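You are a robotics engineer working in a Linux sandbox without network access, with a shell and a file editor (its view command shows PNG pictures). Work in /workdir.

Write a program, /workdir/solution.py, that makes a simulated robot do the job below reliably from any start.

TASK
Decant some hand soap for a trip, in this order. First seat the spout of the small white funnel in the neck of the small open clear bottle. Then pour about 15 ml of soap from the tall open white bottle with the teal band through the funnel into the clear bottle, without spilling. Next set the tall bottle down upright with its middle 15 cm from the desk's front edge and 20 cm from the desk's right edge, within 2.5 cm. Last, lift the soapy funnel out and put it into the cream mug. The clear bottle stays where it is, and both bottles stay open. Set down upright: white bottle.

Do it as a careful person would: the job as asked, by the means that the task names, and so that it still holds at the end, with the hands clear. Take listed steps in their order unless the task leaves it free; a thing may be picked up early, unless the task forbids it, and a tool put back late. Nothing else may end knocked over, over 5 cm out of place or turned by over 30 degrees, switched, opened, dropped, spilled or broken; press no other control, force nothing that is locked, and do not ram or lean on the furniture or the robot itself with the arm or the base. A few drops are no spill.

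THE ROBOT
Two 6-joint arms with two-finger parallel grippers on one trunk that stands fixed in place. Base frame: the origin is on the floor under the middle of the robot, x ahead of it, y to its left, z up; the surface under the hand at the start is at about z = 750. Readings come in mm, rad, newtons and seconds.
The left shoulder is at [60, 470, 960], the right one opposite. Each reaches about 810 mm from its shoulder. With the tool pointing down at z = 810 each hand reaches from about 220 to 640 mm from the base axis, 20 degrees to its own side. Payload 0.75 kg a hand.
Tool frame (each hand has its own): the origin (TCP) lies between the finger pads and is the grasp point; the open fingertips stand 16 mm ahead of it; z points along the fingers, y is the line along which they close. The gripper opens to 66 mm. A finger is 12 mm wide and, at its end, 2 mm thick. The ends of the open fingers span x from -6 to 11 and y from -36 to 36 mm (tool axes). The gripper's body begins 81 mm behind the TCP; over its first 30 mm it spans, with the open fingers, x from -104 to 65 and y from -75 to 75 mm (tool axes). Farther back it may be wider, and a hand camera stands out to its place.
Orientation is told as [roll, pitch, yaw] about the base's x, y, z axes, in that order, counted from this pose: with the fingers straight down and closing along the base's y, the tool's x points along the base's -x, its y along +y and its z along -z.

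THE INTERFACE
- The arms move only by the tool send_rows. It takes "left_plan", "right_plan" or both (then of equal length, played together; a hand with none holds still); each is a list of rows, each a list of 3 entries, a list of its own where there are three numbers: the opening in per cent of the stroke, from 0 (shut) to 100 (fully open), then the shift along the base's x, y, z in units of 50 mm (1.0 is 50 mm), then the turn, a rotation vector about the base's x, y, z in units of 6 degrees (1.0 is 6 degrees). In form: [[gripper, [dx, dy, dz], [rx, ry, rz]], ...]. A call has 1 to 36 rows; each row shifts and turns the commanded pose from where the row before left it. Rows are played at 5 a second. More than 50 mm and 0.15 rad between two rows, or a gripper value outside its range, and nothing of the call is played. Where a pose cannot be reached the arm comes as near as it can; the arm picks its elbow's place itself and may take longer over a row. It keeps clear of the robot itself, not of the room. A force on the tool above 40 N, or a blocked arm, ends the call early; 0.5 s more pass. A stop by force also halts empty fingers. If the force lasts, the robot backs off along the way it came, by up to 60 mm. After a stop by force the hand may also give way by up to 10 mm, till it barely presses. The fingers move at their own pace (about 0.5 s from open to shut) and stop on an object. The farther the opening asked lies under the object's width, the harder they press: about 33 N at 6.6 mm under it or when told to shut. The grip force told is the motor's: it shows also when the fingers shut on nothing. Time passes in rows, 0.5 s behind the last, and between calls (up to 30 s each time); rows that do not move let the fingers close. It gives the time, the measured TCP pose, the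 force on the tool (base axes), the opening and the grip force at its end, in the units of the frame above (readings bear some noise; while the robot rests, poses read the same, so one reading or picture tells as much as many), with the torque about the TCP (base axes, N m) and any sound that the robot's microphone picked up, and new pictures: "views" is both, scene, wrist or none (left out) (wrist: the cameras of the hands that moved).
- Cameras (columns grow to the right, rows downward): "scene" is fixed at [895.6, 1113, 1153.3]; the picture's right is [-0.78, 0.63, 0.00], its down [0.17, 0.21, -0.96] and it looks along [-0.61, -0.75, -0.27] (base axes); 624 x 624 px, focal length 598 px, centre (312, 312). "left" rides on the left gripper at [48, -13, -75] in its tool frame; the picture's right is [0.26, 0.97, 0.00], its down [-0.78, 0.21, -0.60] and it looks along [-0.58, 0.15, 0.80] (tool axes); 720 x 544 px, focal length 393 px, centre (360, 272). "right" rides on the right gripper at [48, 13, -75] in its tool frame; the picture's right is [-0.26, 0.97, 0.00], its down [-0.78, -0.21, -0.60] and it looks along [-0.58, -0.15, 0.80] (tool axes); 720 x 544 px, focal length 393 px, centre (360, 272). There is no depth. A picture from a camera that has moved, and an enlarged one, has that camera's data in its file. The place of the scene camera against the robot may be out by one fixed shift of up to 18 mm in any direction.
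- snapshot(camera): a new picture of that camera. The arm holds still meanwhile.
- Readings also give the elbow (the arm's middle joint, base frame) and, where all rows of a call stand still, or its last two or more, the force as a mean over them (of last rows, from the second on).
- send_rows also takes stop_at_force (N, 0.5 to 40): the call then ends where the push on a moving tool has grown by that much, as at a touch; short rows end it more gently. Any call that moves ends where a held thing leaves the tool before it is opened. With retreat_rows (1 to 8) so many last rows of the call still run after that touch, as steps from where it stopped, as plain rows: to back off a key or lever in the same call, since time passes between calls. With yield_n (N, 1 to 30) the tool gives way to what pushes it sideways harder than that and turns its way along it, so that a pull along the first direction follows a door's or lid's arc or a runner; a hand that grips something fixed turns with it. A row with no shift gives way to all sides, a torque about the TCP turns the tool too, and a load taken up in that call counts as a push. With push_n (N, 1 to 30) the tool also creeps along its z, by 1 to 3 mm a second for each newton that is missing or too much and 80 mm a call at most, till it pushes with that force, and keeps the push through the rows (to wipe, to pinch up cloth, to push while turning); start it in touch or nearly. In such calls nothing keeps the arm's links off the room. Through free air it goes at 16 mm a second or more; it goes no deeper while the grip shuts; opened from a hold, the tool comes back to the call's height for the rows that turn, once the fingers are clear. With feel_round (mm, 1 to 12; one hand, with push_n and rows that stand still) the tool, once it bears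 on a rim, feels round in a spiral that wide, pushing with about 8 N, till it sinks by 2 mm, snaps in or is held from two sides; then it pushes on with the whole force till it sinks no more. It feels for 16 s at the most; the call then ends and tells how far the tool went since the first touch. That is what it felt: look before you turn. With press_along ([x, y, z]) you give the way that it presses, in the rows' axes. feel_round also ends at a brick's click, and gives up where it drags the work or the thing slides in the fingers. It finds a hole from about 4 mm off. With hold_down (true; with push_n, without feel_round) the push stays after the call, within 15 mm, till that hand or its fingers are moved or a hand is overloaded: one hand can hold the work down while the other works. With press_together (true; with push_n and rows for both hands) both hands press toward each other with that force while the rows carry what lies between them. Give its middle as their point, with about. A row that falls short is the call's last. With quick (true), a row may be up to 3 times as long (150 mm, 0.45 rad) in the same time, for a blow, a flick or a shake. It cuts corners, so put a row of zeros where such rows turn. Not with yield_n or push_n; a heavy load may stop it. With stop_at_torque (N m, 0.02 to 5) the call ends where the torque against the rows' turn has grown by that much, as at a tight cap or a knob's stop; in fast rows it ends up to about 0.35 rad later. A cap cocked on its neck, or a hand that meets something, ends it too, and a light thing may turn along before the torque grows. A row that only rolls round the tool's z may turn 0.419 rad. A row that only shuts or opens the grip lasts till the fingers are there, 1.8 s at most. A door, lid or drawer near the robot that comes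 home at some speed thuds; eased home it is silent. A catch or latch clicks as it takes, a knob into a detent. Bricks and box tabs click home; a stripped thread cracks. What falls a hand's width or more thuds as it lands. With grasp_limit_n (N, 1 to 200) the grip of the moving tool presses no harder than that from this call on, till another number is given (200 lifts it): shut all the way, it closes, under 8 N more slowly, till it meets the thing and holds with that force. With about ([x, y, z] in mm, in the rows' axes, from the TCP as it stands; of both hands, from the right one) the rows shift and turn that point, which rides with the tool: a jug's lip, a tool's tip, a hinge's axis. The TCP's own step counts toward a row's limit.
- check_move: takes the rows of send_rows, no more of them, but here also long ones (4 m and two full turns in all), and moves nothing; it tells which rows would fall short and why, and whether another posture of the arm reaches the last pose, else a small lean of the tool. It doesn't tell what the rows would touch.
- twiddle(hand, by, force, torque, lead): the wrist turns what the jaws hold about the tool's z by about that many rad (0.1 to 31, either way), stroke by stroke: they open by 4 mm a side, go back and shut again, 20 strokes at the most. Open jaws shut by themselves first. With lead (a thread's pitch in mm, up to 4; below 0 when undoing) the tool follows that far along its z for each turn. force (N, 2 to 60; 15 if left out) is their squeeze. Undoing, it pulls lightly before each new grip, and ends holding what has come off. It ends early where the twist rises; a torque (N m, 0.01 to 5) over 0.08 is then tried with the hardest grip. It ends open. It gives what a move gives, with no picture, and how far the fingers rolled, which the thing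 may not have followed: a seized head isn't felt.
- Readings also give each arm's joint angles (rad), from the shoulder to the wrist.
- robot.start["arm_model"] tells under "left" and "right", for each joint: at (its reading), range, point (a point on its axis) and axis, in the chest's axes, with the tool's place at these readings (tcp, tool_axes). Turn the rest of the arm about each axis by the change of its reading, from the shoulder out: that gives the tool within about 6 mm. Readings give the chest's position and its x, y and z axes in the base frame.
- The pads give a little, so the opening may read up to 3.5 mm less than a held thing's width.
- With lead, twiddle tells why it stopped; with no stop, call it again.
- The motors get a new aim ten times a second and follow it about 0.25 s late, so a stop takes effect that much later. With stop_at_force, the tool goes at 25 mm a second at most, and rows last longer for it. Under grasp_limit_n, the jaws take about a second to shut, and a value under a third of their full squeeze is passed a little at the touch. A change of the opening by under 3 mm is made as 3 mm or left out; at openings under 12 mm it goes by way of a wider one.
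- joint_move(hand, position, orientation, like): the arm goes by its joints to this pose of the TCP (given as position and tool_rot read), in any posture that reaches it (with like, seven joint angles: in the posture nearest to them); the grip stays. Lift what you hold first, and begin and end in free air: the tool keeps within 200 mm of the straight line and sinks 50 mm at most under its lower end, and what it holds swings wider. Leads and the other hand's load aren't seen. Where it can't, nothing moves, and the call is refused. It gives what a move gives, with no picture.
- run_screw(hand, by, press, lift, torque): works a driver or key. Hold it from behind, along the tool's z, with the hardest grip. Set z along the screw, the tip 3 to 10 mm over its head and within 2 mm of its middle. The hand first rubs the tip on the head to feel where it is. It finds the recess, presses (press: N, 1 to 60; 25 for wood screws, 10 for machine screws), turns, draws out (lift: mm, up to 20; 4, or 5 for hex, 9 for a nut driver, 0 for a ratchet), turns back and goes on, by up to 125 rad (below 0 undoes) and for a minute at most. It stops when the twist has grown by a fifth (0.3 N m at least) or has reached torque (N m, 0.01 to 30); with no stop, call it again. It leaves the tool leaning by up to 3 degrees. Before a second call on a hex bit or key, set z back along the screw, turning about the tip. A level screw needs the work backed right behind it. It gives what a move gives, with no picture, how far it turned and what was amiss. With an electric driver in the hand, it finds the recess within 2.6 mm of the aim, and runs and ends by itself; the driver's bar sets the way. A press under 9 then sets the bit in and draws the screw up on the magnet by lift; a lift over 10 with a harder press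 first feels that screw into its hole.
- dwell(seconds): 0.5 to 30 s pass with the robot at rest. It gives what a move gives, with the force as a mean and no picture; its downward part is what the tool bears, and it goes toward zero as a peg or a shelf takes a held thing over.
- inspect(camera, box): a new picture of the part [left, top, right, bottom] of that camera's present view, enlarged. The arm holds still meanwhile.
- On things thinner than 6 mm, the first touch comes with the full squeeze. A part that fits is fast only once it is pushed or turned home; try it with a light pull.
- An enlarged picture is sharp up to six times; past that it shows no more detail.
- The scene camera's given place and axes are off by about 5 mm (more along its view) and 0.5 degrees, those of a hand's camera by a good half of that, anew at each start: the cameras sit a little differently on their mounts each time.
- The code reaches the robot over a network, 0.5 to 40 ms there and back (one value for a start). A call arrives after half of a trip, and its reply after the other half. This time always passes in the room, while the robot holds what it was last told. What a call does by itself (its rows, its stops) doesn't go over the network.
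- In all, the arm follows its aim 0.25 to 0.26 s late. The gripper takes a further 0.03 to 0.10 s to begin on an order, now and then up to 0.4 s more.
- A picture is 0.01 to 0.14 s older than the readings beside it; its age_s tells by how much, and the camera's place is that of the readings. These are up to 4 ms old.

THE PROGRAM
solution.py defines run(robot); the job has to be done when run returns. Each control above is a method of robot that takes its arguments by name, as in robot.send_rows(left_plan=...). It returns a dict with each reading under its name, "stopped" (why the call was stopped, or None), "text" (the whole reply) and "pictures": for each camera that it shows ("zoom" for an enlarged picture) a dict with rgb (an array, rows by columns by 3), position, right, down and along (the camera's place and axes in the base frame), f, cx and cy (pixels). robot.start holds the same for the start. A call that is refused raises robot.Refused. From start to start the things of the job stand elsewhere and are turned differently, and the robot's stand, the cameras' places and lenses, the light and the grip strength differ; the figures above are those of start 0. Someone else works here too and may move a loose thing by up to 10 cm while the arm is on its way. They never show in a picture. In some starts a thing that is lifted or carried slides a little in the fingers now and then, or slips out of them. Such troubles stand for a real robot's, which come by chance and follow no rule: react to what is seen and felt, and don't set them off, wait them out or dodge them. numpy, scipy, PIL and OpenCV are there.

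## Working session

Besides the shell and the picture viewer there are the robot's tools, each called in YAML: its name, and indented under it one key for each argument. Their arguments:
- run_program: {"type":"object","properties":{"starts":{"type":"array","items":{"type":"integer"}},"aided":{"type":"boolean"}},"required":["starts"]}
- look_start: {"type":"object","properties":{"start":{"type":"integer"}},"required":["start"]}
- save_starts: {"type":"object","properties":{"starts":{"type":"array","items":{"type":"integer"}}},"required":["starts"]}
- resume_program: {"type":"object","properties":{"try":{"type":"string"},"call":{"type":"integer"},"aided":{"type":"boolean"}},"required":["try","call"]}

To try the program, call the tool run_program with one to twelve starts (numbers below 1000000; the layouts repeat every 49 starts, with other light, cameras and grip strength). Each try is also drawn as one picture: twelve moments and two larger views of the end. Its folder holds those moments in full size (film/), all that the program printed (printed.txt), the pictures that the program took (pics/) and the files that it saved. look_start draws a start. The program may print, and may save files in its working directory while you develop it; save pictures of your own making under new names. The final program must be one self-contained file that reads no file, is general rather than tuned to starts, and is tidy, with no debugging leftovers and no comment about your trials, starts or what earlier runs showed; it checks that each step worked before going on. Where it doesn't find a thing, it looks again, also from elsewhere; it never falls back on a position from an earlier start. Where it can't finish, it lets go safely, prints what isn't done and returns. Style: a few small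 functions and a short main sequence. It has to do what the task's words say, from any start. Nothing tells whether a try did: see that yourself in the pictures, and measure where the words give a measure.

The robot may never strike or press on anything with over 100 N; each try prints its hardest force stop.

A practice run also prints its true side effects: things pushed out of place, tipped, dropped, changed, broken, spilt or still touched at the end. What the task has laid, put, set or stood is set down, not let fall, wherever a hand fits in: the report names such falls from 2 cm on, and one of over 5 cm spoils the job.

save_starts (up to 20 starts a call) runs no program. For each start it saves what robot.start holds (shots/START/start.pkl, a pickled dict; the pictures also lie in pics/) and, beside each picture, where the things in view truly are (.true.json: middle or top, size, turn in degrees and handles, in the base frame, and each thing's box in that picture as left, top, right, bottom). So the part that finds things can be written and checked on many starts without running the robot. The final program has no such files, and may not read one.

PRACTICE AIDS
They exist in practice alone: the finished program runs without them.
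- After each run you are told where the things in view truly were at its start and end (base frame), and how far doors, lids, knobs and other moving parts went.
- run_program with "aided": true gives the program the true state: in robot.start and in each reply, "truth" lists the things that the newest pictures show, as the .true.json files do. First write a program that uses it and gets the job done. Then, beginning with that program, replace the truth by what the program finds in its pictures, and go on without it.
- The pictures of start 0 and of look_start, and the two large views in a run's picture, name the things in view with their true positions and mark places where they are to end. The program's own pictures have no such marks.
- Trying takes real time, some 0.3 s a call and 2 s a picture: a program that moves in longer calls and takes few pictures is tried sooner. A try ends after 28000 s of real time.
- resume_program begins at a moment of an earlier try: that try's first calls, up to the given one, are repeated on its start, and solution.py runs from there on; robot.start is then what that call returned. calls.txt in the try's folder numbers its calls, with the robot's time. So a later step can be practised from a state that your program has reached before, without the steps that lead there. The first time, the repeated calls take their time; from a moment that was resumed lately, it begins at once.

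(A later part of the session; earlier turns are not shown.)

View /workdir/dev/m.png

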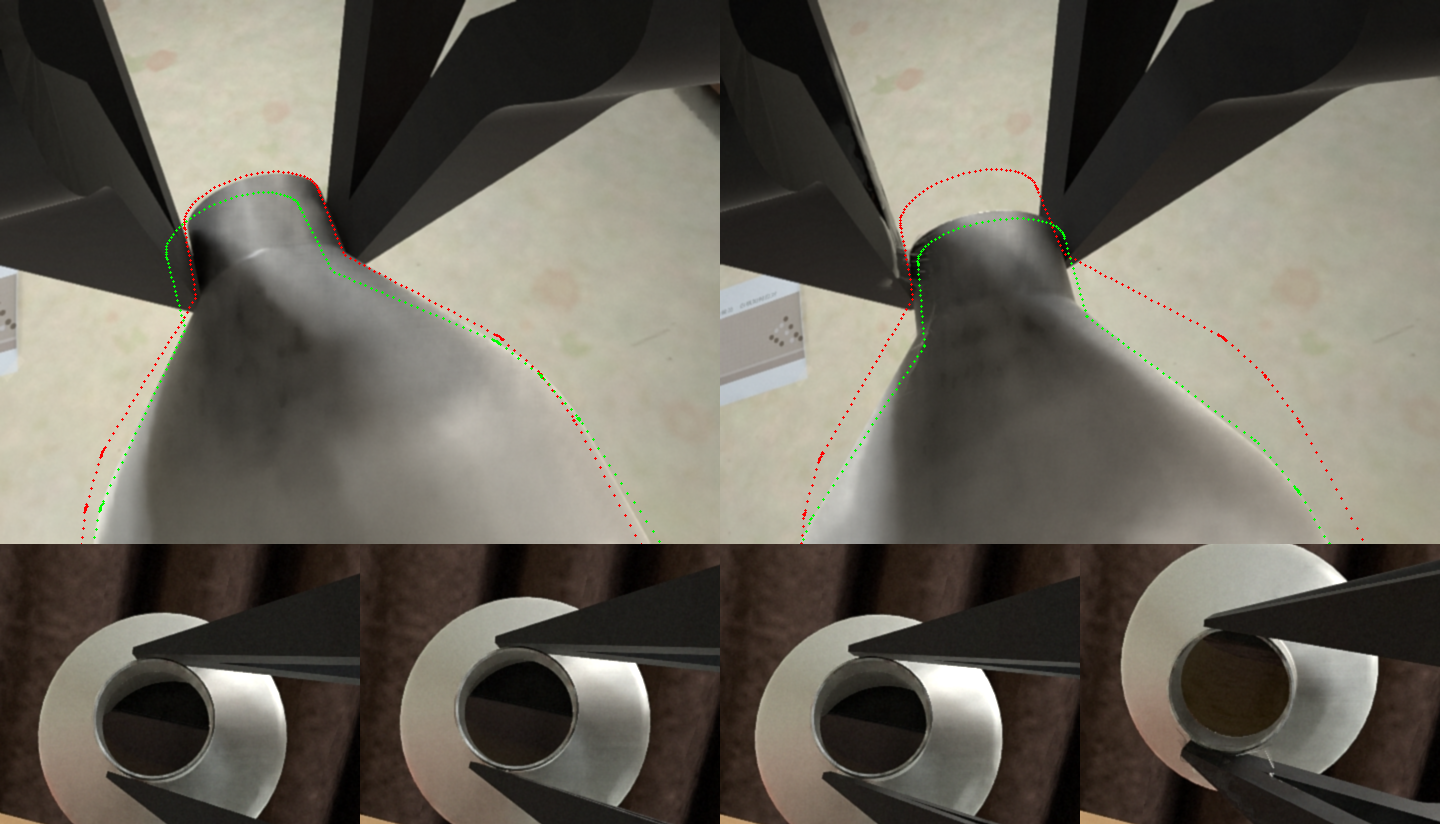

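```bash
cd /workdir; wc -l src/*.py dev/debug.py; cat src/a_geometry.py src/b_arm.py
```

```text
   87 src/a_geometry.py
  156 src/b_arm.py
  260 src/c_vision.py
  176 src/d_room.py
  307 src/e_steps.py
   41 src/f_main.py
   59 dev/debug.py
 1086 total
"""Decant hand soap: seat the funnel, pour 15 ml, set the tall bottle down, put the funnel into the mug.

Lengths are in mm, poses are 4 x 4 matrices in the base frame. All places come from the hand cameras.
"""
import itertools
from collections import namedtuple
from contextlib import suppress

import cv2
import numpy as np
from scipy.ndimage import (gaussian_filter, gaussian_filter1d, map_coordinates, maximum_filter1d, minimum_filter1d,
                           uniform_filter1d)
from scipy.optimize import least_squares, lsq_linear
from scipy.spatial.transform import Rotation

DESK = 750.0
STAND_FRONT, STAND_TOP = 165.0, 833.0  # the plate that the arms stand on
X, Y, UP = np.eye(3)
DOWN = np.diag([-1.0, 1.0, -1.0])


class Trouble(Exception):
    """A step did not work."""


# ---------------------------------------------------------------- geometry

def length(v):
    return np.linalg.norm(v, axis=-1)


def unit(v):
    return v / length(v)[..., None]


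def spin(axis, angle=1.0):
    """Rotation matrices about an axis, for one angle or an array of them."""
    vectors = np.nan_to_num(np.asarray(angle, float)[..., None] * axis)
    return Rotation.from_rotvec(vectors.reshape(-1, 3)).as_matrix().reshape(vectors.shape + (3,))


def turn_between(a, b):
    return Rotation.from_matrix(b[:3, :3] @ a[:3, :3].T).as_rotvec()


def pose(position=(0, 0, 0), axes=np.eye(3)):
    out = np.zeros(np.broadcast_shapes(np.shape(position)[:-1], np.shape(axes)[:-2]) + (4, 4))
    out[..., :3, :3], out[..., :3, 3], out[..., 3, 3] = axes, position, 1
    return out


def carry(frame, points):
    """Points of a frame, told in the frame's parent."""
    return np.asarray(points, float) @ np.swapaxes(frame[..., :3, :3], -1, -2) + (
        frame[..., None, :3, 3] if np.ndim(points) > 1 else frame[..., :3, 3])


def raised(frame, height):
    return pose(np.multiply.outer(height, UP)) @ frame


def backed(frame, distance):
    return frame @ pose(np.multiply.outer(distance, -UP))


def heading(yaw):
    return spin(UP, np.radians(yaw))[..., 0]


def tool(yaw, lean):
    """Tool axes leaning from straight down toward a heading (degrees), with the camera underneath."""
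    return spin(UP, np.radians(yaw)) @ spin(-Y, np.radians(lean)) @ DOWN


def tilt_of(frame):
    return np.degrees(np.arctan2(length(frame[..., :2, 2]), frame[..., 2, 2]))


def between(a, b, steps):
    share = np.arange(1, steps + 1) / steps
    return pose(a[:3, 3] + np.outer(share, b[:3, 3] - a[:3, 3]), spin(turn_between(a, b), share) @ a[:3, :3])


def combinations(*choices):
    return [np.array(column, float) for column in zip(*itertools.product(*choices))]


# ---------------------------------------------------------------- arms

JOINTS = [0, 1, 3, 4, 5, 6]
UPPER_ARM, FOREARM, HAND = np.array([59.5, 0.0, 300.0]), 300.0, 199.7
PLAY = np.array([1.5, 21.0, 6.0, 1.0, 1.5, 1.0]) / 1000  # how far an aim must lead each joint to overcome friction
LOOSE = PLAY > 0.003
OPEN = 66.0
FINGER_BALLS = np.array([(4, 2, 10, 7), (3, 5, -6, 11), (1, 10, -26, 18), (0, 16, -54, 27)], float)
BODY_BALLS = np.array([(0, 50, -95, 30), (0, -50, -95, 30), (0, 0, -100, 38), (50, 0, -85, 24), (-82, 0, -118, 32),
                       (-45, 0, -140, 28), (0, 0, -150, 42), (0, 0, -200, 42)], float)


def both_fingers(parts, opening):
    """Rows (x, y from the inner face, z, ...) of one finger, for both fingers in the tool frame."""
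    one = parts + np.eye(parts.shape[1])[1] * opening / 2
    return np.vstack([one, one * (1 - 2 * np.eye(parts.shape[1])[1])])


class Arm:
    """Kinematics and motion of one arm. Angles and poses are the real ones: the readings plus the joints' offsets."""

    def __init__(self, robot, hand):
        self.robot, self.hand, self.other = robot, hand, None
        self.side = 1 if hand == 'left' else -1
        model = robot.start['arm_model'][hand]
        self.shoulder = np.add(model['point'][1], robot.start['chest position'])
        self.limits = np.array(model['range'])[JOINTS]
        self.signs = np.array([-self.side, 1, 1, -self.side, 1, -self.side])
        self.offset, self.grip, self.claim = np.zeros(6), 100.0, ()  # claim: postures that the other arm has to leave free
        self.holds, self.held, self.width = None, None, 0  # what is in the fingers, its pose in the tool frame, the grip's width
        self.read(robot.start)
        self.mount = self.told_mount = np.linalg.inv(self.pose) @ picture_pose(robot.start['pictures'][hand])
        self.aim, self.arrived, self.slack = self.q, self.q, np.zeros(6)

    def links(self, q):
        """Elbow, wrist and the tool's pose for joint angles."""
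        a = np.moveaxis(q * self.signs, -1, 0)
        upper = spin(UP, a[0]) @ spin(Y, a[1])
        fore = upper @ spin(Y, a[2])
        axes = fore @ spin(UP, a[3]) @ spin(Y, a[4]) @ spin(UP, a[5])
        elbow = self.shoulder + upper @ UPPER_ARM
        wrist = elbow + FOREARM * fore[..., 2]
        return elbow, wrist, pose(wrist + HAND * axes[..., 2], axes)

    def joints(self, frame):
        """Joint angles for tool poses, with the wrist always bent the same way; NaN out of reach."""
        x, y, z = np.moveaxis(frame[..., :3, 3] - HAND * frame[..., :3, 2] - self.shoulder, -1, 0)
        upper, crook = length(UPPER_ARM), np.arctan2(UPPER_ARM[0], UPPER_ARM[2])
        cosine = (x * x + y * y + z * z - upper ** 2 - FOREARM ** 2) / (2 * upper * FOREARM)
        fold = np.arccos(np.where(np.abs(cosine) < 1, cosine, np.nan))
        base = np.arctan2(y, x)
        lift = np.arctan2(np.hypot(x, y), z) - np.arctan2(FOREARM * np.sin(fold), upper + FOREARM * np.cos(fold))
        m = spin(-Y, lift + fold) @ spin(-UP, base) @ frame[..., :3, :3]
        return np.stack([base, lift - crook, fold + crook, np.arctan2(m[..., 1, 2], m[..., 0, 2]),
                         np.arccos(np.clip(m[..., 2, 2], -1, 1)), np.arctan2(m[..., 2, 1], -m[..., 2, 0])], -1) * self.signs

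    def ease(self, q):
        """How far (rad) postures are from joint limits, a stretched elbow, a straight wrist and self-contact."""
        q = q - self.offset
        limit = np.minimum(q - self.limits[:, 0], self.limits[:, 1] - q).min(-1) - 0.06
        others = (q[..., 2] - 0.72, q[..., 4] - 0.22, 1.45 + q[..., 4] * np.cos(q[..., 5]))
        return np.nan_to_num(np.min([limit, *others], 0), nan=-1.0)

    def balls(self, q):
        """Balls (x, y, z, radius) that cover the fingers, the hand, the forearm and what is held."""
        elbow, wrist, frame = self.links(np.nan_to_num(q))
        hand = np.vstack([both_fingers(FINGER_BALLS, self.opening), BODY_BALLS])
        if self.holds:
            hand = np.vstack([hand, *(np.r_[carry(self.held, z * UP), r] for r, z in self.holds.balls)])
        fore = wrist[..., None, :] + (elbow - wrist)[..., None, :] * np.array([[0.2], [0.45], [0.7], [1.0]])
        centres = np.concatenate([carry(frame, hand[:, :3]), fore], -2)
        return np.concatenate([centres, np.broadcast_to(np.r_[hand[:, 3], [40] * 4][:, None], centres[..., :1].shape)], -1)

    def read(self, reply):
        self.opening = reply[self.hand + '_opening']
        axes = Rotation.from_euler('xyz', reply[self.hand + '_tool_rot']).as_matrix() @ DOWN
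        self.locate(pose(reply[self.hand + '_position'], axes))

    def locate(self, told):
        self.q = self.joints(told) + self.offset
        self.pose = self.links(self.q)[2]

    def play(self, aims, rest=0, **options):
        """Send joint aims as rows."""
        rows, frames = [], self.links(np.array([self.aim, *aims]) - self.offset)[2]
        for a, b in zip(frames, frames[1:]):
            shift, turn = b[:3, 3] - a[:3, 3], turn_between(a, b)
            n = int(max(length(shift) / 49, length(turn) / 0.148)) + 1
            rows += [[self.grip, (shift / 50 / n).tolist(), (np.degrees(turn) / 6 / n).tolist()]] * n
        rows += [[self.grip, [0, 0, 0], [0, 0, 0]]] * rest
        for i in range(0, len(rows), 36):
            reply = self.robot.send_rows(**{self.hand + '_plan': rows[i:i + 36]}, **options)
            self.read(reply)
            self.other.read(reply)
            slipped = self.holds and self.opening < self.width - 6
            if reply['stopped'] or slipped:
                self.aim, self.arrived, self.slack = self.q, self.q, np.zeros(6)
                self.holds = None if slipped else self.holds
                raise Trouble(reply['stopped'] or 'what was held slipped out')
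        self.aim = aims[-1] if len(aims) else self.aim

    def follow(self, path, rest=0):
        """Go through joint postures, leading each joint by its play. At rest, the joints creep and use some of it up."""
        self.slack = np.clip(self.slack - (self.q - self.arrived) * LOOSE, -PLAY, PLAY)
        sag, aims = self.aim - self.q - self.slack, []
        for q, step in zip(path, np.diff([self.q, *path], axis=0)):
            self.slack = np.clip(self.slack + PLAY * step / 0.0006, -PLAY, PLAY)
            aims.append(q + sag + self.slack)
        self.play(aims, rest)
        self.arrived = self.q

    def settle(self):
        """Take the lead off the joints, so that they creep no more."""
        lead, self.slack = self.slack, np.zeros(6)
        self.play([self.aim - lead], 3)
        self.arrived = self.q

    def trace(self, frames, rest=0):
        """Go through tool poses, one per row."""
        path = self.joints(frames)
        if self.ease(path).min() < -0.15 or np.abs(np.diff([self.q, *path], axis=0)).max() > 0.6:
            raise Trouble(f'the {self.hand} arm cannot follow its path')
        self.follow(path, rest)

    def move(self, goal, step=25.0, within=None):
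        """Go straight to a pose at so many mm a row, then correct till it is within so many mm."""
        span = max(length(goal[:3, 3] - self.pose[:3, 3]), 300 * length(turn_between(self.pose, goal)))
        self.trace(between(self.pose, goal, int(span / step) + 1))
        for _ in range(6 if within else 0):
            if max(length(goal[:3, 3] - self.pose[:3, 3]), 70 * length(turn_between(self.pose, goal))) < within:
                break
            self.trace(goal[None])

    def nudge(self, point, shift):
        """Shift a point of the tool a little: by the wrist, with the shoulder going one way only and the elbow still."""
        frames = self.links(self.q + np.eye(6) / 1000)[2] @ np.linalg.inv(self.pose)
        slopes = np.c_[carry(frames, point) - point, Rotation.from_matrix(frames[:, :3, :3]).as_rotvec()].T * 1000
        weight, up = np.array([1, 1, 0.2, 10, 10, 10]), float(shift[2] > 0)
        bounds = [-1, -up, 0, -1, -1, -1], [1, 1 - up, 1e-9, 1, 1, 1]
        step = lsq_linear(slopes * weight[:, None], np.r_[shift, 0, 0, 0] * weight, bounds).x
        self.follow(self.q + np.outer([0.5, 1], step), 1)

    def glide(self, way):
        """Go through a few joint postures, straight in joint space."""
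        self.follow(np.vstack([np.linspace(a, b, int((np.abs(b - a) * [14, 14, 12, 8, 9, 8]).max()) + 2)[1:]
                               for a, b in zip(way, way[1:])]))

    def set_opening(self, mm, squeeze=200):
        self.grip = float(np.clip(mm / OPEN * 100, 0, 100))
        self.play([], 1, grasp_limit_n=squeeze)
        self.play([], 3)

    def calibrate(self, offset, mount):
        self.offset, self.mount = offset, mount
        self.q, self.aim, self.arrived = self.q + offset, self.aim + offset, self.arrived + offset
        self.pose = self.links(self.q)[2]
```

```bash
cd /workdir; cat src/c_vision.py src/d_room.py
```

```text
# ---------------------------------------------------------------- seeing

# A round thing, all as (radius, height): its profile, its open rims, and cylinders and balls that cover it.
# Of a clear wall both faces show: walls tells how far inside the profile.
Shape = namedtuple('Shape', 'name profile rims bulk balls walls', defaults=((), (0,)))
FUNNEL = Shape('funnel', ((5, 0), (5, 24), (25.5, 53), (25.5, 58)), ((25.5, 58), (24.5, 58)), ((26, 58),), ((6, 6), (26, 52)))
CLEAR = Shape('clear bottle', ((12.8, 0.5), (14.55, 3), (14.55, 55.3), (9, 66.2), (9, 78)),
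              tuple((9.3, z, 2.65) for z in (70.55, 71.45, 73.2, 74.1)), ((15, 78),), walls=(0, 0.55))
TALL = Shape('tall bottle', ((33, 0), (35, 3), (35, 131), (34, 137), (31.5, 143), (14, 164.5), (13.7, 180)),
             ((13.7, 180), (12.5, 180)), ((35, 150), (14, 180)), ((40, 28), (38, 62), (38, 95), (37, 128), (15, 170)))
MUG = Shape('mug', ((36, 0), (39, 4), (39, 95)), ((39, 95), (35, 95)), ((39, 95), (78, 88)))


class View:
    """A picture of a hand camera; free marks the part that the fingers do not hide."""

    def __init__(self, picture, arm):
        self.arm, self.q, self.opening = arm, arm.q - arm.offset, arm.opening
        self.f, self.centre = picture['f'], np.array([picture['cx'], picture['cy']]) - 0.5
        self.light = cv2.GaussianBlur(picture['rgb'].astype(np.float32), (0, 0), 0.7)
        self.place()

    def place(self, shift=(0, 0, 0)):
        """Take the camera's pose from the arm's present calibration."""
        self.tool = pose(shift) @ self.arm.links(self.q + self.arm.offset)[2]
        self.camera = self.tool @ self.arm.mount
        self.eye, self.free = self.camera[:3, 3], np.ones(self.light.shape[:2], np.float32)
        for finger in both_fingers(finger_edges([-1, 75]).reshape(-1, 3), self.opening).reshape(2, -1, 3):
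            self.hide(carry(self.tool, finger))

    def hide(self, points):
        """Mark what lies behind a convex body as hidden."""
        if np.min((points - self.eye) @ self.camera[:3, 2]) > 2:
            cv2.fillConvexPoly(self.free, cv2.convexHull(self.project(points).astype(np.int32)), 0.0)

    def project(self, points):
        seen = (points - self.eye) @ self.camera[:3, :3]
        return self.centre + self.f * seen[..., :2] / np.maximum(seen[..., 2:], 1.0)

    def rays(self, pixels):
        """Directions to pixels, in the camera's frame."""
        return unit(np.c_[(pixels - self.centre) / self.f, np.ones(len(pixels))])


def finger_edges(back):
    """The four long edges of a finger so far behind its tip, with y counted from the tip's inner face."""
    tip = np.array([(9.0, 1.1, 16), (9.0, 0, 16), (-0.9, 0, 16), (-0.9, 1.1, 16)])
    return tip + np.multiply.outer(back, [(0.2, 0.44, -1), (0.2, 0.09, -1), (-0.34, 0.09, -1), (-0.34, 0.44, -1)])


def sample(image, pixels):
    """Values of an image at any array of pixels; zero outside."""
    flat = np.resize(pixels.astype(np.float32), (pixels.size // 2000 + 1, 1000, 2))
    values = cv2.remap(image, flat, None, cv2.INTER_LINEAR).reshape((-1,) + image.shape[2:])
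    return values[:pixels.size // 2].reshape(pixels.shape[:-1] + image.shape[2:])


def skin(shape, place):
    """Points all round a shape."""
    return carry(place, np.vstack([(r + 1) * heading(np.arange(0, 360, 15)) + z * UP for r, z in shape.profile]))


def picture_pose(picture):
    return pose(picture['position'], Rotation.from_matrix(np.transpose([picture[k] for k in ('right', 'down', 'along')])).as_matrix())


def outline(shape, eye, step):
    """Points and tangents of the edges of a shape that show from an eye, in the shape's frame."""
    def circle(r, z, pitch=0):
        turn = np.linspace(0, 1, max(12, int(2 * np.pi * r / step)), endpoint=False)
        return r * heading(360 * turn) + np.outer(z + pitch * turn, UP), heading(360 * turn + 90)
    above = eye[2] > shape.profile[-1][1]
    parts = [circle(r, z) for r, z in shape.profile[:-1 if above else None]]
    for (r0, z0), (r1, z1) in zip(shape.profile, shape.profile[1:]):
        cosine = (r0 + (r0 - r1) / (z1 - z0) * (z0 - eye[2])) / (length(eye[:2]) + 1e-6)
        for side in (-1, 1) if abs(cosine) < 1 else ():
            out = heading(np.degrees(np.arctan2(eye[1], eye[0]) + side * np.arccos(cosine)))
            edge = (r1 - r0) * out + (z1 - z0) * UP
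            n = int(length(edge) / step) + 1
            parts.append((r0 * out + z0 * UP + np.outer((np.arange(n) + 0.5) / n, edge), np.tile(unit(edge), (n, 1))))
    points, tangents = map(np.vstack, zip(*parts))
    reach = np.geomspace(0.6, 200, 30)
    line = points[:, None] + unit(eye - points)[:, None] * np.r_[-reach, reach][:, None]
    radii, heights = np.transpose(shape.profile)
    shows = np.all(length(line[..., :2]) > np.interp(line[..., 2], heights, radii, left=0, right=0) - 0.15, 1)
    faces = [((points - wall * unit(points * [1, 1, 0]))[shows], tangents[shows]) for wall in shape.walls]
    return map(np.vstack, zip(*faces, *(circle(*rim) for rim in shape.rims if above)))


def edge_scan(view, shape, place, reach):
    """Edge strength along the normals of an outline in half pixels, and how the outline moves with the place."""
    height = shape.profile[-1][1]
    scale = view.f / length(view.eye - carry(place, UP * height / 2))
    local, tangents = outline(shape, carry(np.linalg.inv(place), view.eye), max(height / 60, 3 / scale))
    pixels = view.project(carry(place, local))
    along = unit(view.project(carry(place, local + 0.1 * tangents)) - pixels + 1e-9)
    normal = along[:, ::-1] * [1, -1]
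    shift = np.stack([np.sum((view.project(carry(place, local + e)) - pixels) * normal, 1) * 20 for e in np.eye(3) / 10], 1)
    tilt = np.cross(local - height * UP, shift)[:, :2]
    half = int(reach * scale) + 8
    scan = pixels[:, None] + normal[:, None] * np.arange(-half, half + 0.1, 0.5)[:, None]
    light = np.mean([sample(view.light, scan + along[:, None] * s) for s in range(-2, 3)], 0)
    slope = np.sqrt(np.mean(np.gradient(light, 0.5, axis=1) ** 2, -1))
    seen = minimum_filter1d(sample(view.free, scan), 9) > 0.99
    edge = slope ** 2 / (slope ** 2 + 4) * (slope / (maximum_filter1d(slope, 7) + 1e-6)) ** 2
    return np.where(seen, edge - 0.7 * uniform_filter1d(edge, 25), 0.1), slope * seen, np.c_[shift, tilt]


def best_step(scans, sigma, share, done):
    """The change of place that lays the outlines on most edges, by a shrinking random search."""
    rng, moves = np.random.default_rng(0), np.vstack([scan[2] for scan in scans])
    tries = rng.normal(size=(2500, 5)) * sigma * share
    for blur in np.geomspace(max(share * np.sqrt(np.mean((moves * sigma) ** 2) / 5), 1.5), 1.0, 6):
        score = -0.5 * np.sum(((tries + done) / sigma) ** 2, 1)
        for edge, _, move in scans:
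            columns = np.clip(tries @ move.T + edge.shape[1] / 2, 0, edge.shape[1] - 1).astype(int)
            score += gaussian_filter1d(edge, blur)[np.arange(len(edge)), columns].sum(1)
        elite = tries[np.argsort(-score)[:30]]
        cover = np.linalg.inv(moves.T @ moves / len(moves) / blur ** 2 + np.diag(16 / (share * sigma) ** 2))
        tries = np.vstack([elite, np.repeat(elite, 25, 0) + rng.normal(size=(750, 5)) @ np.linalg.cholesky(cover).T])
    return elite[0]


def last_step(scans, sigma, done):
    """The change of place that brings the outlines nearest to the edges beside them, by least squares."""
    slope = np.vstack([s[:, s.shape[1] // 2 - 4:s.shape[1] // 2 + 5] for _, s, _ in scans])
    moves, peak = np.vstack([scan[2] for scan in scans]), 1 + np.argmax(slope[:, 1:-1], 1)
    a, b, c = (slope[np.arange(len(peak)), peak + i] for i in (-1, 0, 1))
    miss = peak - 4 + np.clip((c - a) / (2 * (2 * b - a - c) + 1e-6), -0.5, 0.5)
    trust, step = (b >= np.maximum(a, c)) * (a * c > 0) * b ** 2 / (b ** 2 + 4) / 4, np.zeros(5)
    for _ in range(3):
        weighted = moves.T * trust / (1 + ((miss - moves @ step) / 1.5) ** 2)
        step = np.linalg.solve(weighted @ moves + np.diag(sigma ** -2), weighted @ miss - done / sigma ** 2)
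    return step


def fit(views, shape, place, spread, lean=0.02):
    """The place of a shape near a guess (spread in mm, lean in rad), and how well its edges show there (0 to 1)."""
    sigma, done = np.r_[np.broadcast_to(spread, 3), lean, lean] + 1e-6, np.zeros(5)
    top = pose(UP * shape.profile[-1][1])
    for share in (1.0, 0.3, 0, 0):
        scans = [edge_scan(view, shape, place, 2.5 * share * sigma[:3].max()) for view in views]
        step = best_step(scans, sigma, share, done) if share else last_step(scans, sigma, done)
        done, place = done + step, place @ top @ pose(step[:3], spin(np.r_[step[3:], 0])) @ np.linalg.inv(top)
    seen = np.concatenate([slope[:, 16] > 0 for _, slope, _ in scans])
    edges = np.concatenate([edge[:, 15:18].max(1) for edge, _, _ in scans])
    return place, edges[seen].sum() / max(seen.sum(), min(len(seen) / 2, 70))


def edge_directions(view, blur):
    """Edge strength with its direction as a doubled angle, so that edges add up whichever side is the bright one."""
    slope = (cv2.Sobel(view.light, cv2.CV_32F, 1, 0) + 1j * cv2.Sobel(view.light, cv2.CV_32F, 0, 1)) / 8
    square = np.mean(slope ** 2, -1) * cv2.erode(view.free, np.ones((7, 7)))
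    square /= gaussian_filter(np.abs(square), 2.5) + 1.5
    return gaussian_filter(square, blur) - 0.6 * gaussian_filter(square, 3 * blur)


def agreement(view, shape, places, grid):
    """For many places at once: how well the outline of a shape lies along edges, and how much of it is in view."""
    middle = UP * shape.profile[-1][1] / 2
    eyes = np.einsum('nji,nj->ni', places[:, :3, :3], view.eye - places[:, :3, 3]) - middle
    facing = places @ pose(axes=spin(UP, np.arctan2(eyes[:, 1], eyes[:, 0])))
    kinds = np.rint(12 * np.arccos(unit(eyes)[:, 2])) + 100 * np.rint(3 * np.log(length(eyes)))
    shown = sample(view.free, view.project(carry(places, middle))) > 0
    field = edge_directions(view, max(1.2, 0.45 * grid * view.f / np.median(length(eyes))))
    field, result = np.dstack([field.real, field.imag, view.free]).astype(np.float32), np.zeros((2, len(places)))
    for kind in np.unique(kinds[shown]):
        which = np.flatnonzero(shown & (kinds == kind))
        eye = np.mean([length(eyes[which, :2]), 0 * which, eyes[which, 2]], 1) + middle
        points, tangents = outline(shape, eye, middle[2] / 5)
        pixels = view.project(carry(facing[which], points))
        u, v = np.moveaxis(unit(view.project(carry(facing[which], points + 0.1 * tangents)) - pixels + 1e-9), -1, 0)
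        real, imaginary, free = np.moveaxis(sample(field, pixels), -1, 0)
        result[:, which] = np.mean([real * (v * v - u * u) - imaginary * 2 * u * v, free], -1)
    return result


def search(views, shape, places, grid=4):
    """The best of many places for a shape over all views, and how well it shows there."""
    total, weight = sum(agreement(view, shape, places, grid) for view in views)
    score = total / (weight + 0.3 * np.sqrt(len(views)))
    return places[np.argmax(score)], score.max()


def desk_corner(views):
    """The front right corner of the desk: where two edges meet at which its bright top ends."""
    grid = np.stack(np.broadcast_arrays(np.arange(40, 460, 2.0)[:, None], np.arange(-600, -150, 2.0), DESK), -1)
    steps, weight = np.zeros((2,) + grid.shape[:2]), 0.3
    for view in views:
        past_stand = grid[..., 0] + (view.eye[0] - grid[..., 0]) * (STAND_TOP - DESK) / (view.eye[2] - DESK) > STAND_FRONT
        free = cv2.erode(sample(view.free, view.project(grid)) * past_stand, np.ones((5, 5)))
        light = gaussian_filter(np.log(sample(view.light.min(-1), view.project(grid)) + 10), 1)
        steps, weight = steps + free * np.tanh(6 * np.array(np.gradient(light))), weight + free
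    front, right = (uniform_filter1d(step / weight, 70, axis=axis, origin=-35) for step, axis in zip(steps, (1, 0)))
    both = np.minimum(front, right) + 0.2 * (front + right)
    return grid.reshape(-1, 3)[np.argmax(both)], both.max()


# ---------------------------------------------------------------- calibration

def camera_shift(views):
    """How far a camera sits off its nominal mount, from the outline of the dark fingers in front of it."""
    bright = np.max([view.light.max(-1) / np.percentile(view.light.max(-1), 90) for view in views], 0)
    dark, view = (bright < 0.45).astype(np.uint8), views[0]
    depth = cv2.distanceTransform(dark, cv2.DIST_L2, 5) - cv2.distanceTransform(1 - dark, cv2.DIST_L2, 5)
    edges, tip = finger_edges(np.linspace(2, 30, 10)), finger_edges(0)
    points = both_fingers(np.vstack([edges[:, 0], edges[:, 2], np.linspace(tip[1], tip[2], 10)[1:-1]]), view.opening)

    def misfit(shift):
        pixels = view.project(carry(view.tool, points - shift))
        return np.r_[map_coordinates(depth, pixels.T[::-1], order=1, mode='nearest'), shift / 3]
    starts = np.transpose(combinations(*[np.arange(-9, 10, 3)] * 3))
    return least_squares(misfit, min(starts, key=lambda shift: np.abs(misfit(shift)).sum()), loss='soft_l1').x


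def matches(views):
    """Features that two views share: the numbers of the views and the rays to them in each camera's frame."""
    sift, features, rows = cv2.SIFT_create(1500, contrastThreshold=0.02), [], []
    for view in views:
        grey = cv2.normalize(view.light.mean(-1), None, 0, 255, cv2.NORM_MINMAX, cv2.CV_8U)
        points, words = sift.detectAndCompute(grey, cv2.erode(view.free, np.ones((25, 25))).astype(np.uint8))
        features.append((view.rays(np.reshape([p.pt for p in points], (-1, 2)) - 0.25), words))
    for (i, (a, words)), (j, (b, others)) in itertools.combinations(enumerate(features), 2):
        if min(len(a), len(b)) > 10:
            pairs = cv2.BFMatcher().knnMatch(words, others, k=2)
            rows += [(i, j, a[m.queryIdx], b[m.trainIdx]) for m, second in pairs if m.distance < 0.7 * second.distance][:80]
    if len(rows) < 100:
        raise Trouble('the cameras show too little')
    return map(np.array, zip(*rows))


def calibrate(arms, views):
    """Find the joint offsets and camera mounts with which all views agree and the desk has its known height."""
    first, second, a, b = matches(views)
    mounts = {arm: pose(camera_shift([view for view in views if view.arm is arm])) @ arm.mount for arm in arms}
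    usual = np.array([0.015, 0.006, 0.006, 0.04, 0.03, 0.045, 0.005, 0.005, 0.005])

    def settings(x):
        return {arm: (p[:6], mounts[arm] @ pose(axes=spin(p[6:]))) for arm, p in zip(arms, x.reshape(-1, 9) * usual)}

    def misfit(x):
        chosen = settings(x)
        cameras = np.array([view.arm.links(view.q + chosen[view.arm][0])[2] @ chosen[view.arm][1] for view in views])
        u, v = (np.einsum('nij,nj->ni', cameras[k, :3, :3], rays) for k, rays in ((first, a), (second, b)))
        base, across = cameras[second, :3, 3] - cameras[first, :3, 3], np.cross(u, v)
        apart = np.sum(base * across, 1) / np.hypot(length(np.cross(base, u)), length(np.cross(base, v)))
        height = cameras[first, 2, 3] + u[:, 2] * np.sum(np.cross(base, v) * across, 1) / length(across) ** 2
        return np.r_[apart * views[0].f, (height - DESK) * length(across)]
    x = np.zeros(9 * len(arms))
    for tolerance in np.geomspace(40, 1.2, 16):
        miss = misfit(x)
        weight = 0.3 / tolerance / (1 + (miss / tolerance) ** 2)
        slopes = np.array([(misfit(x + e / 1000) - miss) * 1000 * weight for e in np.eye(len(x))])
        x -= np.linalg.solve(slopes @ slopes.T + np.eye(len(x)), slopes @ (miss * weight) + x)
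    for arm, setting in settings(x).items():
        arm.calibrate(*setting)
    for view in views:
        view.place()
    return np.median(np.abs(misfit(x)[:len(a)]))

# ---------------------------------------------------------------- the room

# Tool poses (x, y, z, yaw, lean) of the left arm that overlook the desk; the right arm mirrors them. It waits in the last.
SURVEY = [(300, 90, 1050, -35, -12), (380, 120, 1060, -110, 0), (410, 280, 1070, -70, 8), (330, 270, 1080, 25, -18),
          (400, 430, 1080, -115, -10), (250, 400, 1090, -35, 0)]
YAWS = np.arange(-180.0, 180, 10)
LYING = np.radians(69)  # the tilt of the funnel when it lies on its side
BAND, NECK = 55.5, 171.5  # the heights at which the funnel and the tall bottle are gripped
MOUTH, SEATED = 78.0, 52.0  # the clear bottle's height, and that of the spout's tip when the funnel sits in it


class Room:
    """The arms and the known places of the things; plans ways between them and looks at them."""

    def __init__(self, robot):
        self.robot, self.places, self.origins, self.corner, self.poured = robot, {}, {}, None, 0.0
        self.left, self.right = self.arms = Arm(robot, 'left'), Arm(robot, 'right')
        self.right.other, self.left.other = self.arms

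    def holder(self, shape):
        return next((arm for arm in self.arms if arm.holds is shape), None)

    def clearance(self, arm, balls, skip=()):
        """Least gap between balls and the desk, the stand, the things, the other arm and the desk's crowded back."""
        other = arm.other
        centres, (x, _, z, radius) = balls[..., :3], np.moveaxis(balls, -1, 0)
        back = self.places[CLEAR][0, 3] if CLEAR in self.places else -np.inf
        gaps = [z - DESK, np.maximum(x - STAND_FRONT, z - STAND_TOP), np.maximum(back + 70 - x, z - DESK - 105),
                np.maximum(back + 150 - x, z - DESK - 210)]
        for shape, place in self.places.items():
            if shape not in skip:
                local = carry(np.linalg.inv(place), centres)
                gaps += [np.hypot(np.maximum(length(local[..., :2]) - r, 0), np.maximum(np.abs(local[..., 2] - h / 2) - h / 2, 0))
                         for r, h in shape.bulk]
        if other not in skip:
            gaps += [length(centres - ball[:3]) - ball[3] - 10 for q in (other.q, *other.claim) for ball in other.balls(q)]
        return (np.min(gaps, 0) - radius).min(-1)

    def margin(self, arm, paths, skip=()):
        """How much room paths of tool poses (..., steps, 4, 4) leave, to things and to the arm's limits."""
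        q = arm.joints(paths)
        comfort = np.fmin(20 + 100 * arm.ease(q), 27 * q[..., 2] - 7)  # a stretched arm is unsteady
        room = np.minimum(self.clearance(arm, arm.balls(q), skip), comfort).min(-1)
        return np.where(np.all(np.abs(np.diff(q, axis=-2)) < 0.8, (-1, -2)), room, -99)

    def travel(self, arm, goal, skip=()):
        """Go to a tool pose by the shortest of many ways that leaves room."""
        end = arm.joints(goal)
        if arm.ease(end) < -0.15:
            raise Trouble(f'the {arm.hand} arm does not reach')
        rng = np.random.default_rng(0)
        detours = (rng.normal(size=(160, 2, 6)) * [0.3, 0.25, 0.3, 0, 0, 0] + [0, -0.4, 0.15, 0, 0, 0]) * np.linspace(0, 1.3, 160)[:, None, None]
        vias = arm.q + rng.uniform([0, 0.7], [0.3, 1], (160, 2))[..., None] * (end - arm.q) + detours
        vias = vias[(arm.ease(vias).min(1) > 0) | (np.arange(160) == 0)]
        ways = np.stack(np.broadcast_arrays(arm.q, vias[:, 0], vias[:, 1], end), 1)
        q = np.linspace(ways[:, :-1], ways[:, 1:], 14, axis=2)
        gaps, spans = self.clearance(arm, arm.balls(q), skip), length(np.diff(ways, axis=1)[..., :3])
        best = np.argmin(np.sum(spans * (1 + np.mean(np.maximum(35 - gaps, 0) ** 2, -1) / 10), 1))
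        if gaps[best].min() < min(gaps[best, 0, 0], gaps[best, -1, -1], 10) - 5:
            raise Trouble(f'the {arm.hand} arm has no free way')
        arm.glide(ways[best])

    def ferry(self, arm, goal, skip=()):
        """Go to a tool pose in straight lines, across at the lowest height that leaves room."""
        for lift in range(0, 161, 20):
            way = [arm.pose, raised(arm.pose, lift), raised(goal, lift), goal]
            gap = min(self.margin(arm, np.array(way[::3])[:, None], skip).min() - 3, 12)
            if self.margin(arm, np.vstack([between(a, b, 10) for a, b in zip(way, way[1:])]), skip) > gap:
                for frame in way[1:] if lift else [goal]:
                    arm.move(frame, 14)
                return
        raise Trouble(f'the {arm.hand} arm has no free way')

    def park(self, arm, shift=0, post=SURVEY[-1]):
        x, y, z, yaw, lean = post
        self.travel(arm, pose([x + shift, y * arm.side, z], tool((yaw + shift / 2) * arm.side, lean)))

    def viewpoint(self, arm, target, distance, elevation, cost=lambda yaw: 0):
        """Take a camera to where it has a free sight of a point."""
        yaw, rise, span, off = combinations(YAWS, elevation + np.array([-5, 0, 6, 14]), distance * np.array([1, 1.2, 1.45]), (19, 34))
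        axes = tool(yaw, 90 - rise - off)
        sight = np.einsum('nij,nj->ni', axes @ arm.mount[:3, :3], spin(X, np.radians(36.5 - off))[..., 2])
        frames = pose(target - span[:, None] * sight - axes @ arm.mount[:3, 3], axes)
        line = target - sight[:, None] * np.arange(50, distance, 15)[:, None]
        free = self.clearance(arm, np.concatenate([line, np.zeros_like(line[..., :1])], -1), [CLEAR, FUNNEL])
        room = np.minimum(self.margin(arm, frames[:, None]), free + 5)
        best = np.argmax(np.minimum(room, 30) - 0.5 * np.abs(rise - elevation) - 25 * span / distance - cost(yaw))
        if room[best] < 8:
            raise Trouble(f'the {arm.hand} camera has no place to look from')
        note('viewpoint', arm.hand, yaw[best], rise[best], span[best], off[best], room[best])
        self.travel(arm, frames[best])
        arm.settle()
        return yaw[best]

    def look(self, arm, points=None, spread=0):
        """A new picture of a hand camera, enlarged round some points if given."""
        if points is None:
            reply = self.robot.snapshot(camera=arm.hand)
        else:
            whole = View(self.robot.start['pictures'][arm.hand], arm)
            pixels, size = whole.project(points), np.array(whole.free.shape[::-1])
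            border = 10 + 2 * spread * whole.f / length(points - whole.eye).min()
            box = np.r_[np.clip(pixels.min(0) - border, 0, size - 100), np.clip(pixels.max(0) + border, 100, size)]
            reply = self.robot.inspect(camera=arm.hand, box=box.astype(int).tolist())
        picture = reply['pictures'][arm.hand if points is None else 'zoom']
        arm.locate(picture_pose(picture) @ np.linalg.inv(arm.told_mount))
        return View(picture, arm)

    def place_of(self, shape):
        holder = self.holder(shape)
        return holder.pose @ holder.held if holder else self.places[shape]

    def see(self, arm, shape, spread, lean=0.01):
        """Correct the place of a thing, held or not, with an arm's camera."""
        view, holder = self.look(arm, skin(shape, self.place_of(shape)), spread), self.holder(shape)
        place, score = fit([view], shape, self.place_of(shape), spread, lean)
        if score < 0.25:
            place, score = max((place, score), fit([view], shape, self.place_of(shape), 2 * spread, 3 * lean), key=lambda found: found[1])
        note('see', arm.hand, shape.name, place, score)
        if score < 0.15:
            raise Trouble(f'the {shape.name} is not where it was')
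        if holder:
            holder.held = np.linalg.inv(holder.pose) @ place
        else:
            self.places[shape] = place
        return place


def resting_places(room, shape):
    """Batches of poses in which a thing may be, the usual ones first."""
    x, y = combinations(range(180, 660, 4), range(-380, 540, 4))
    standing = pose(np.c_[x, y, np.full_like(x, DESK)])
    yield np.concatenate([standing, raised(standing, SEATED)]) if shape is FUNNEL and CLEAR in room.places else standing
    if shape is FUNNEL:
        x, y, yaw = combinations(range(180, 660, 6), range(-380, 540, 6), range(0, 360, 15))
        lying = pose(np.c_[x, y, np.full_like(x, DESK + 24)], spin(UP, np.radians(yaw)) @ spin(Y, LYING)) @ pose(-54 * UP)
        yield np.concatenate([lying, pose(lying[::24, :3, 3] * [1, 1, 0] + (DESK + 58) * UP, DOWN)])


def survey(room):
    """Look over the desk, from further places till all things are found. The first time, calibrate the arms."""
    views, missing = [], [shape for shape in (TALL, MUG, FUNNEL, CLEAR) if not room.holder(shape)]
    for shift in (0, 40, -35):
        for arm in room.arms[::-1]:
            room.park(arm)
        for arm, post in itertools.product(room.arms, SURVEY):
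            room.park(arm, shift, post)
            views.append(room.look(arm))
            if arm.holds:
                views[-1].hide(skin(arm.holds, arm.pose @ arm.held))
        if room.corner is None:
            note('calibration', calibrate(room.arms, views), *[np.degrees(arm.offset) for arm in room.arms])
            room.corner, score = desk_corner(views)
            note('corner', room.corner, score)
        while missing and find(room, views, missing[0]):
            missing.pop(0)
        if not missing:
            return
    raise Trouble(f'cannot find the {missing[0].name}')


def find(room, views, shape):
    """Search views for a thing and note its place. A funnel in the air marks the clear bottle."""
    if shape is CLEAR and FUNNEL in room.places and tilt_of(room.places[FUNNEL]) < 1 and room.places[FUNNEL][2, 3] > DESK:
        room.places[CLEAR] = raised(room.places[FUNNEL], -SEATED)
        return True
    for places in resting_places(room, shape):
        place, score = search(views, shape, places)
        note('search', shape.name, place, score)
        if score > 0.2:
            room.places[shape] = place
            for view in views if shape in (TALL, MUG) else ():
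                view.hide(skin(shape, place))
            return True
    return False
```

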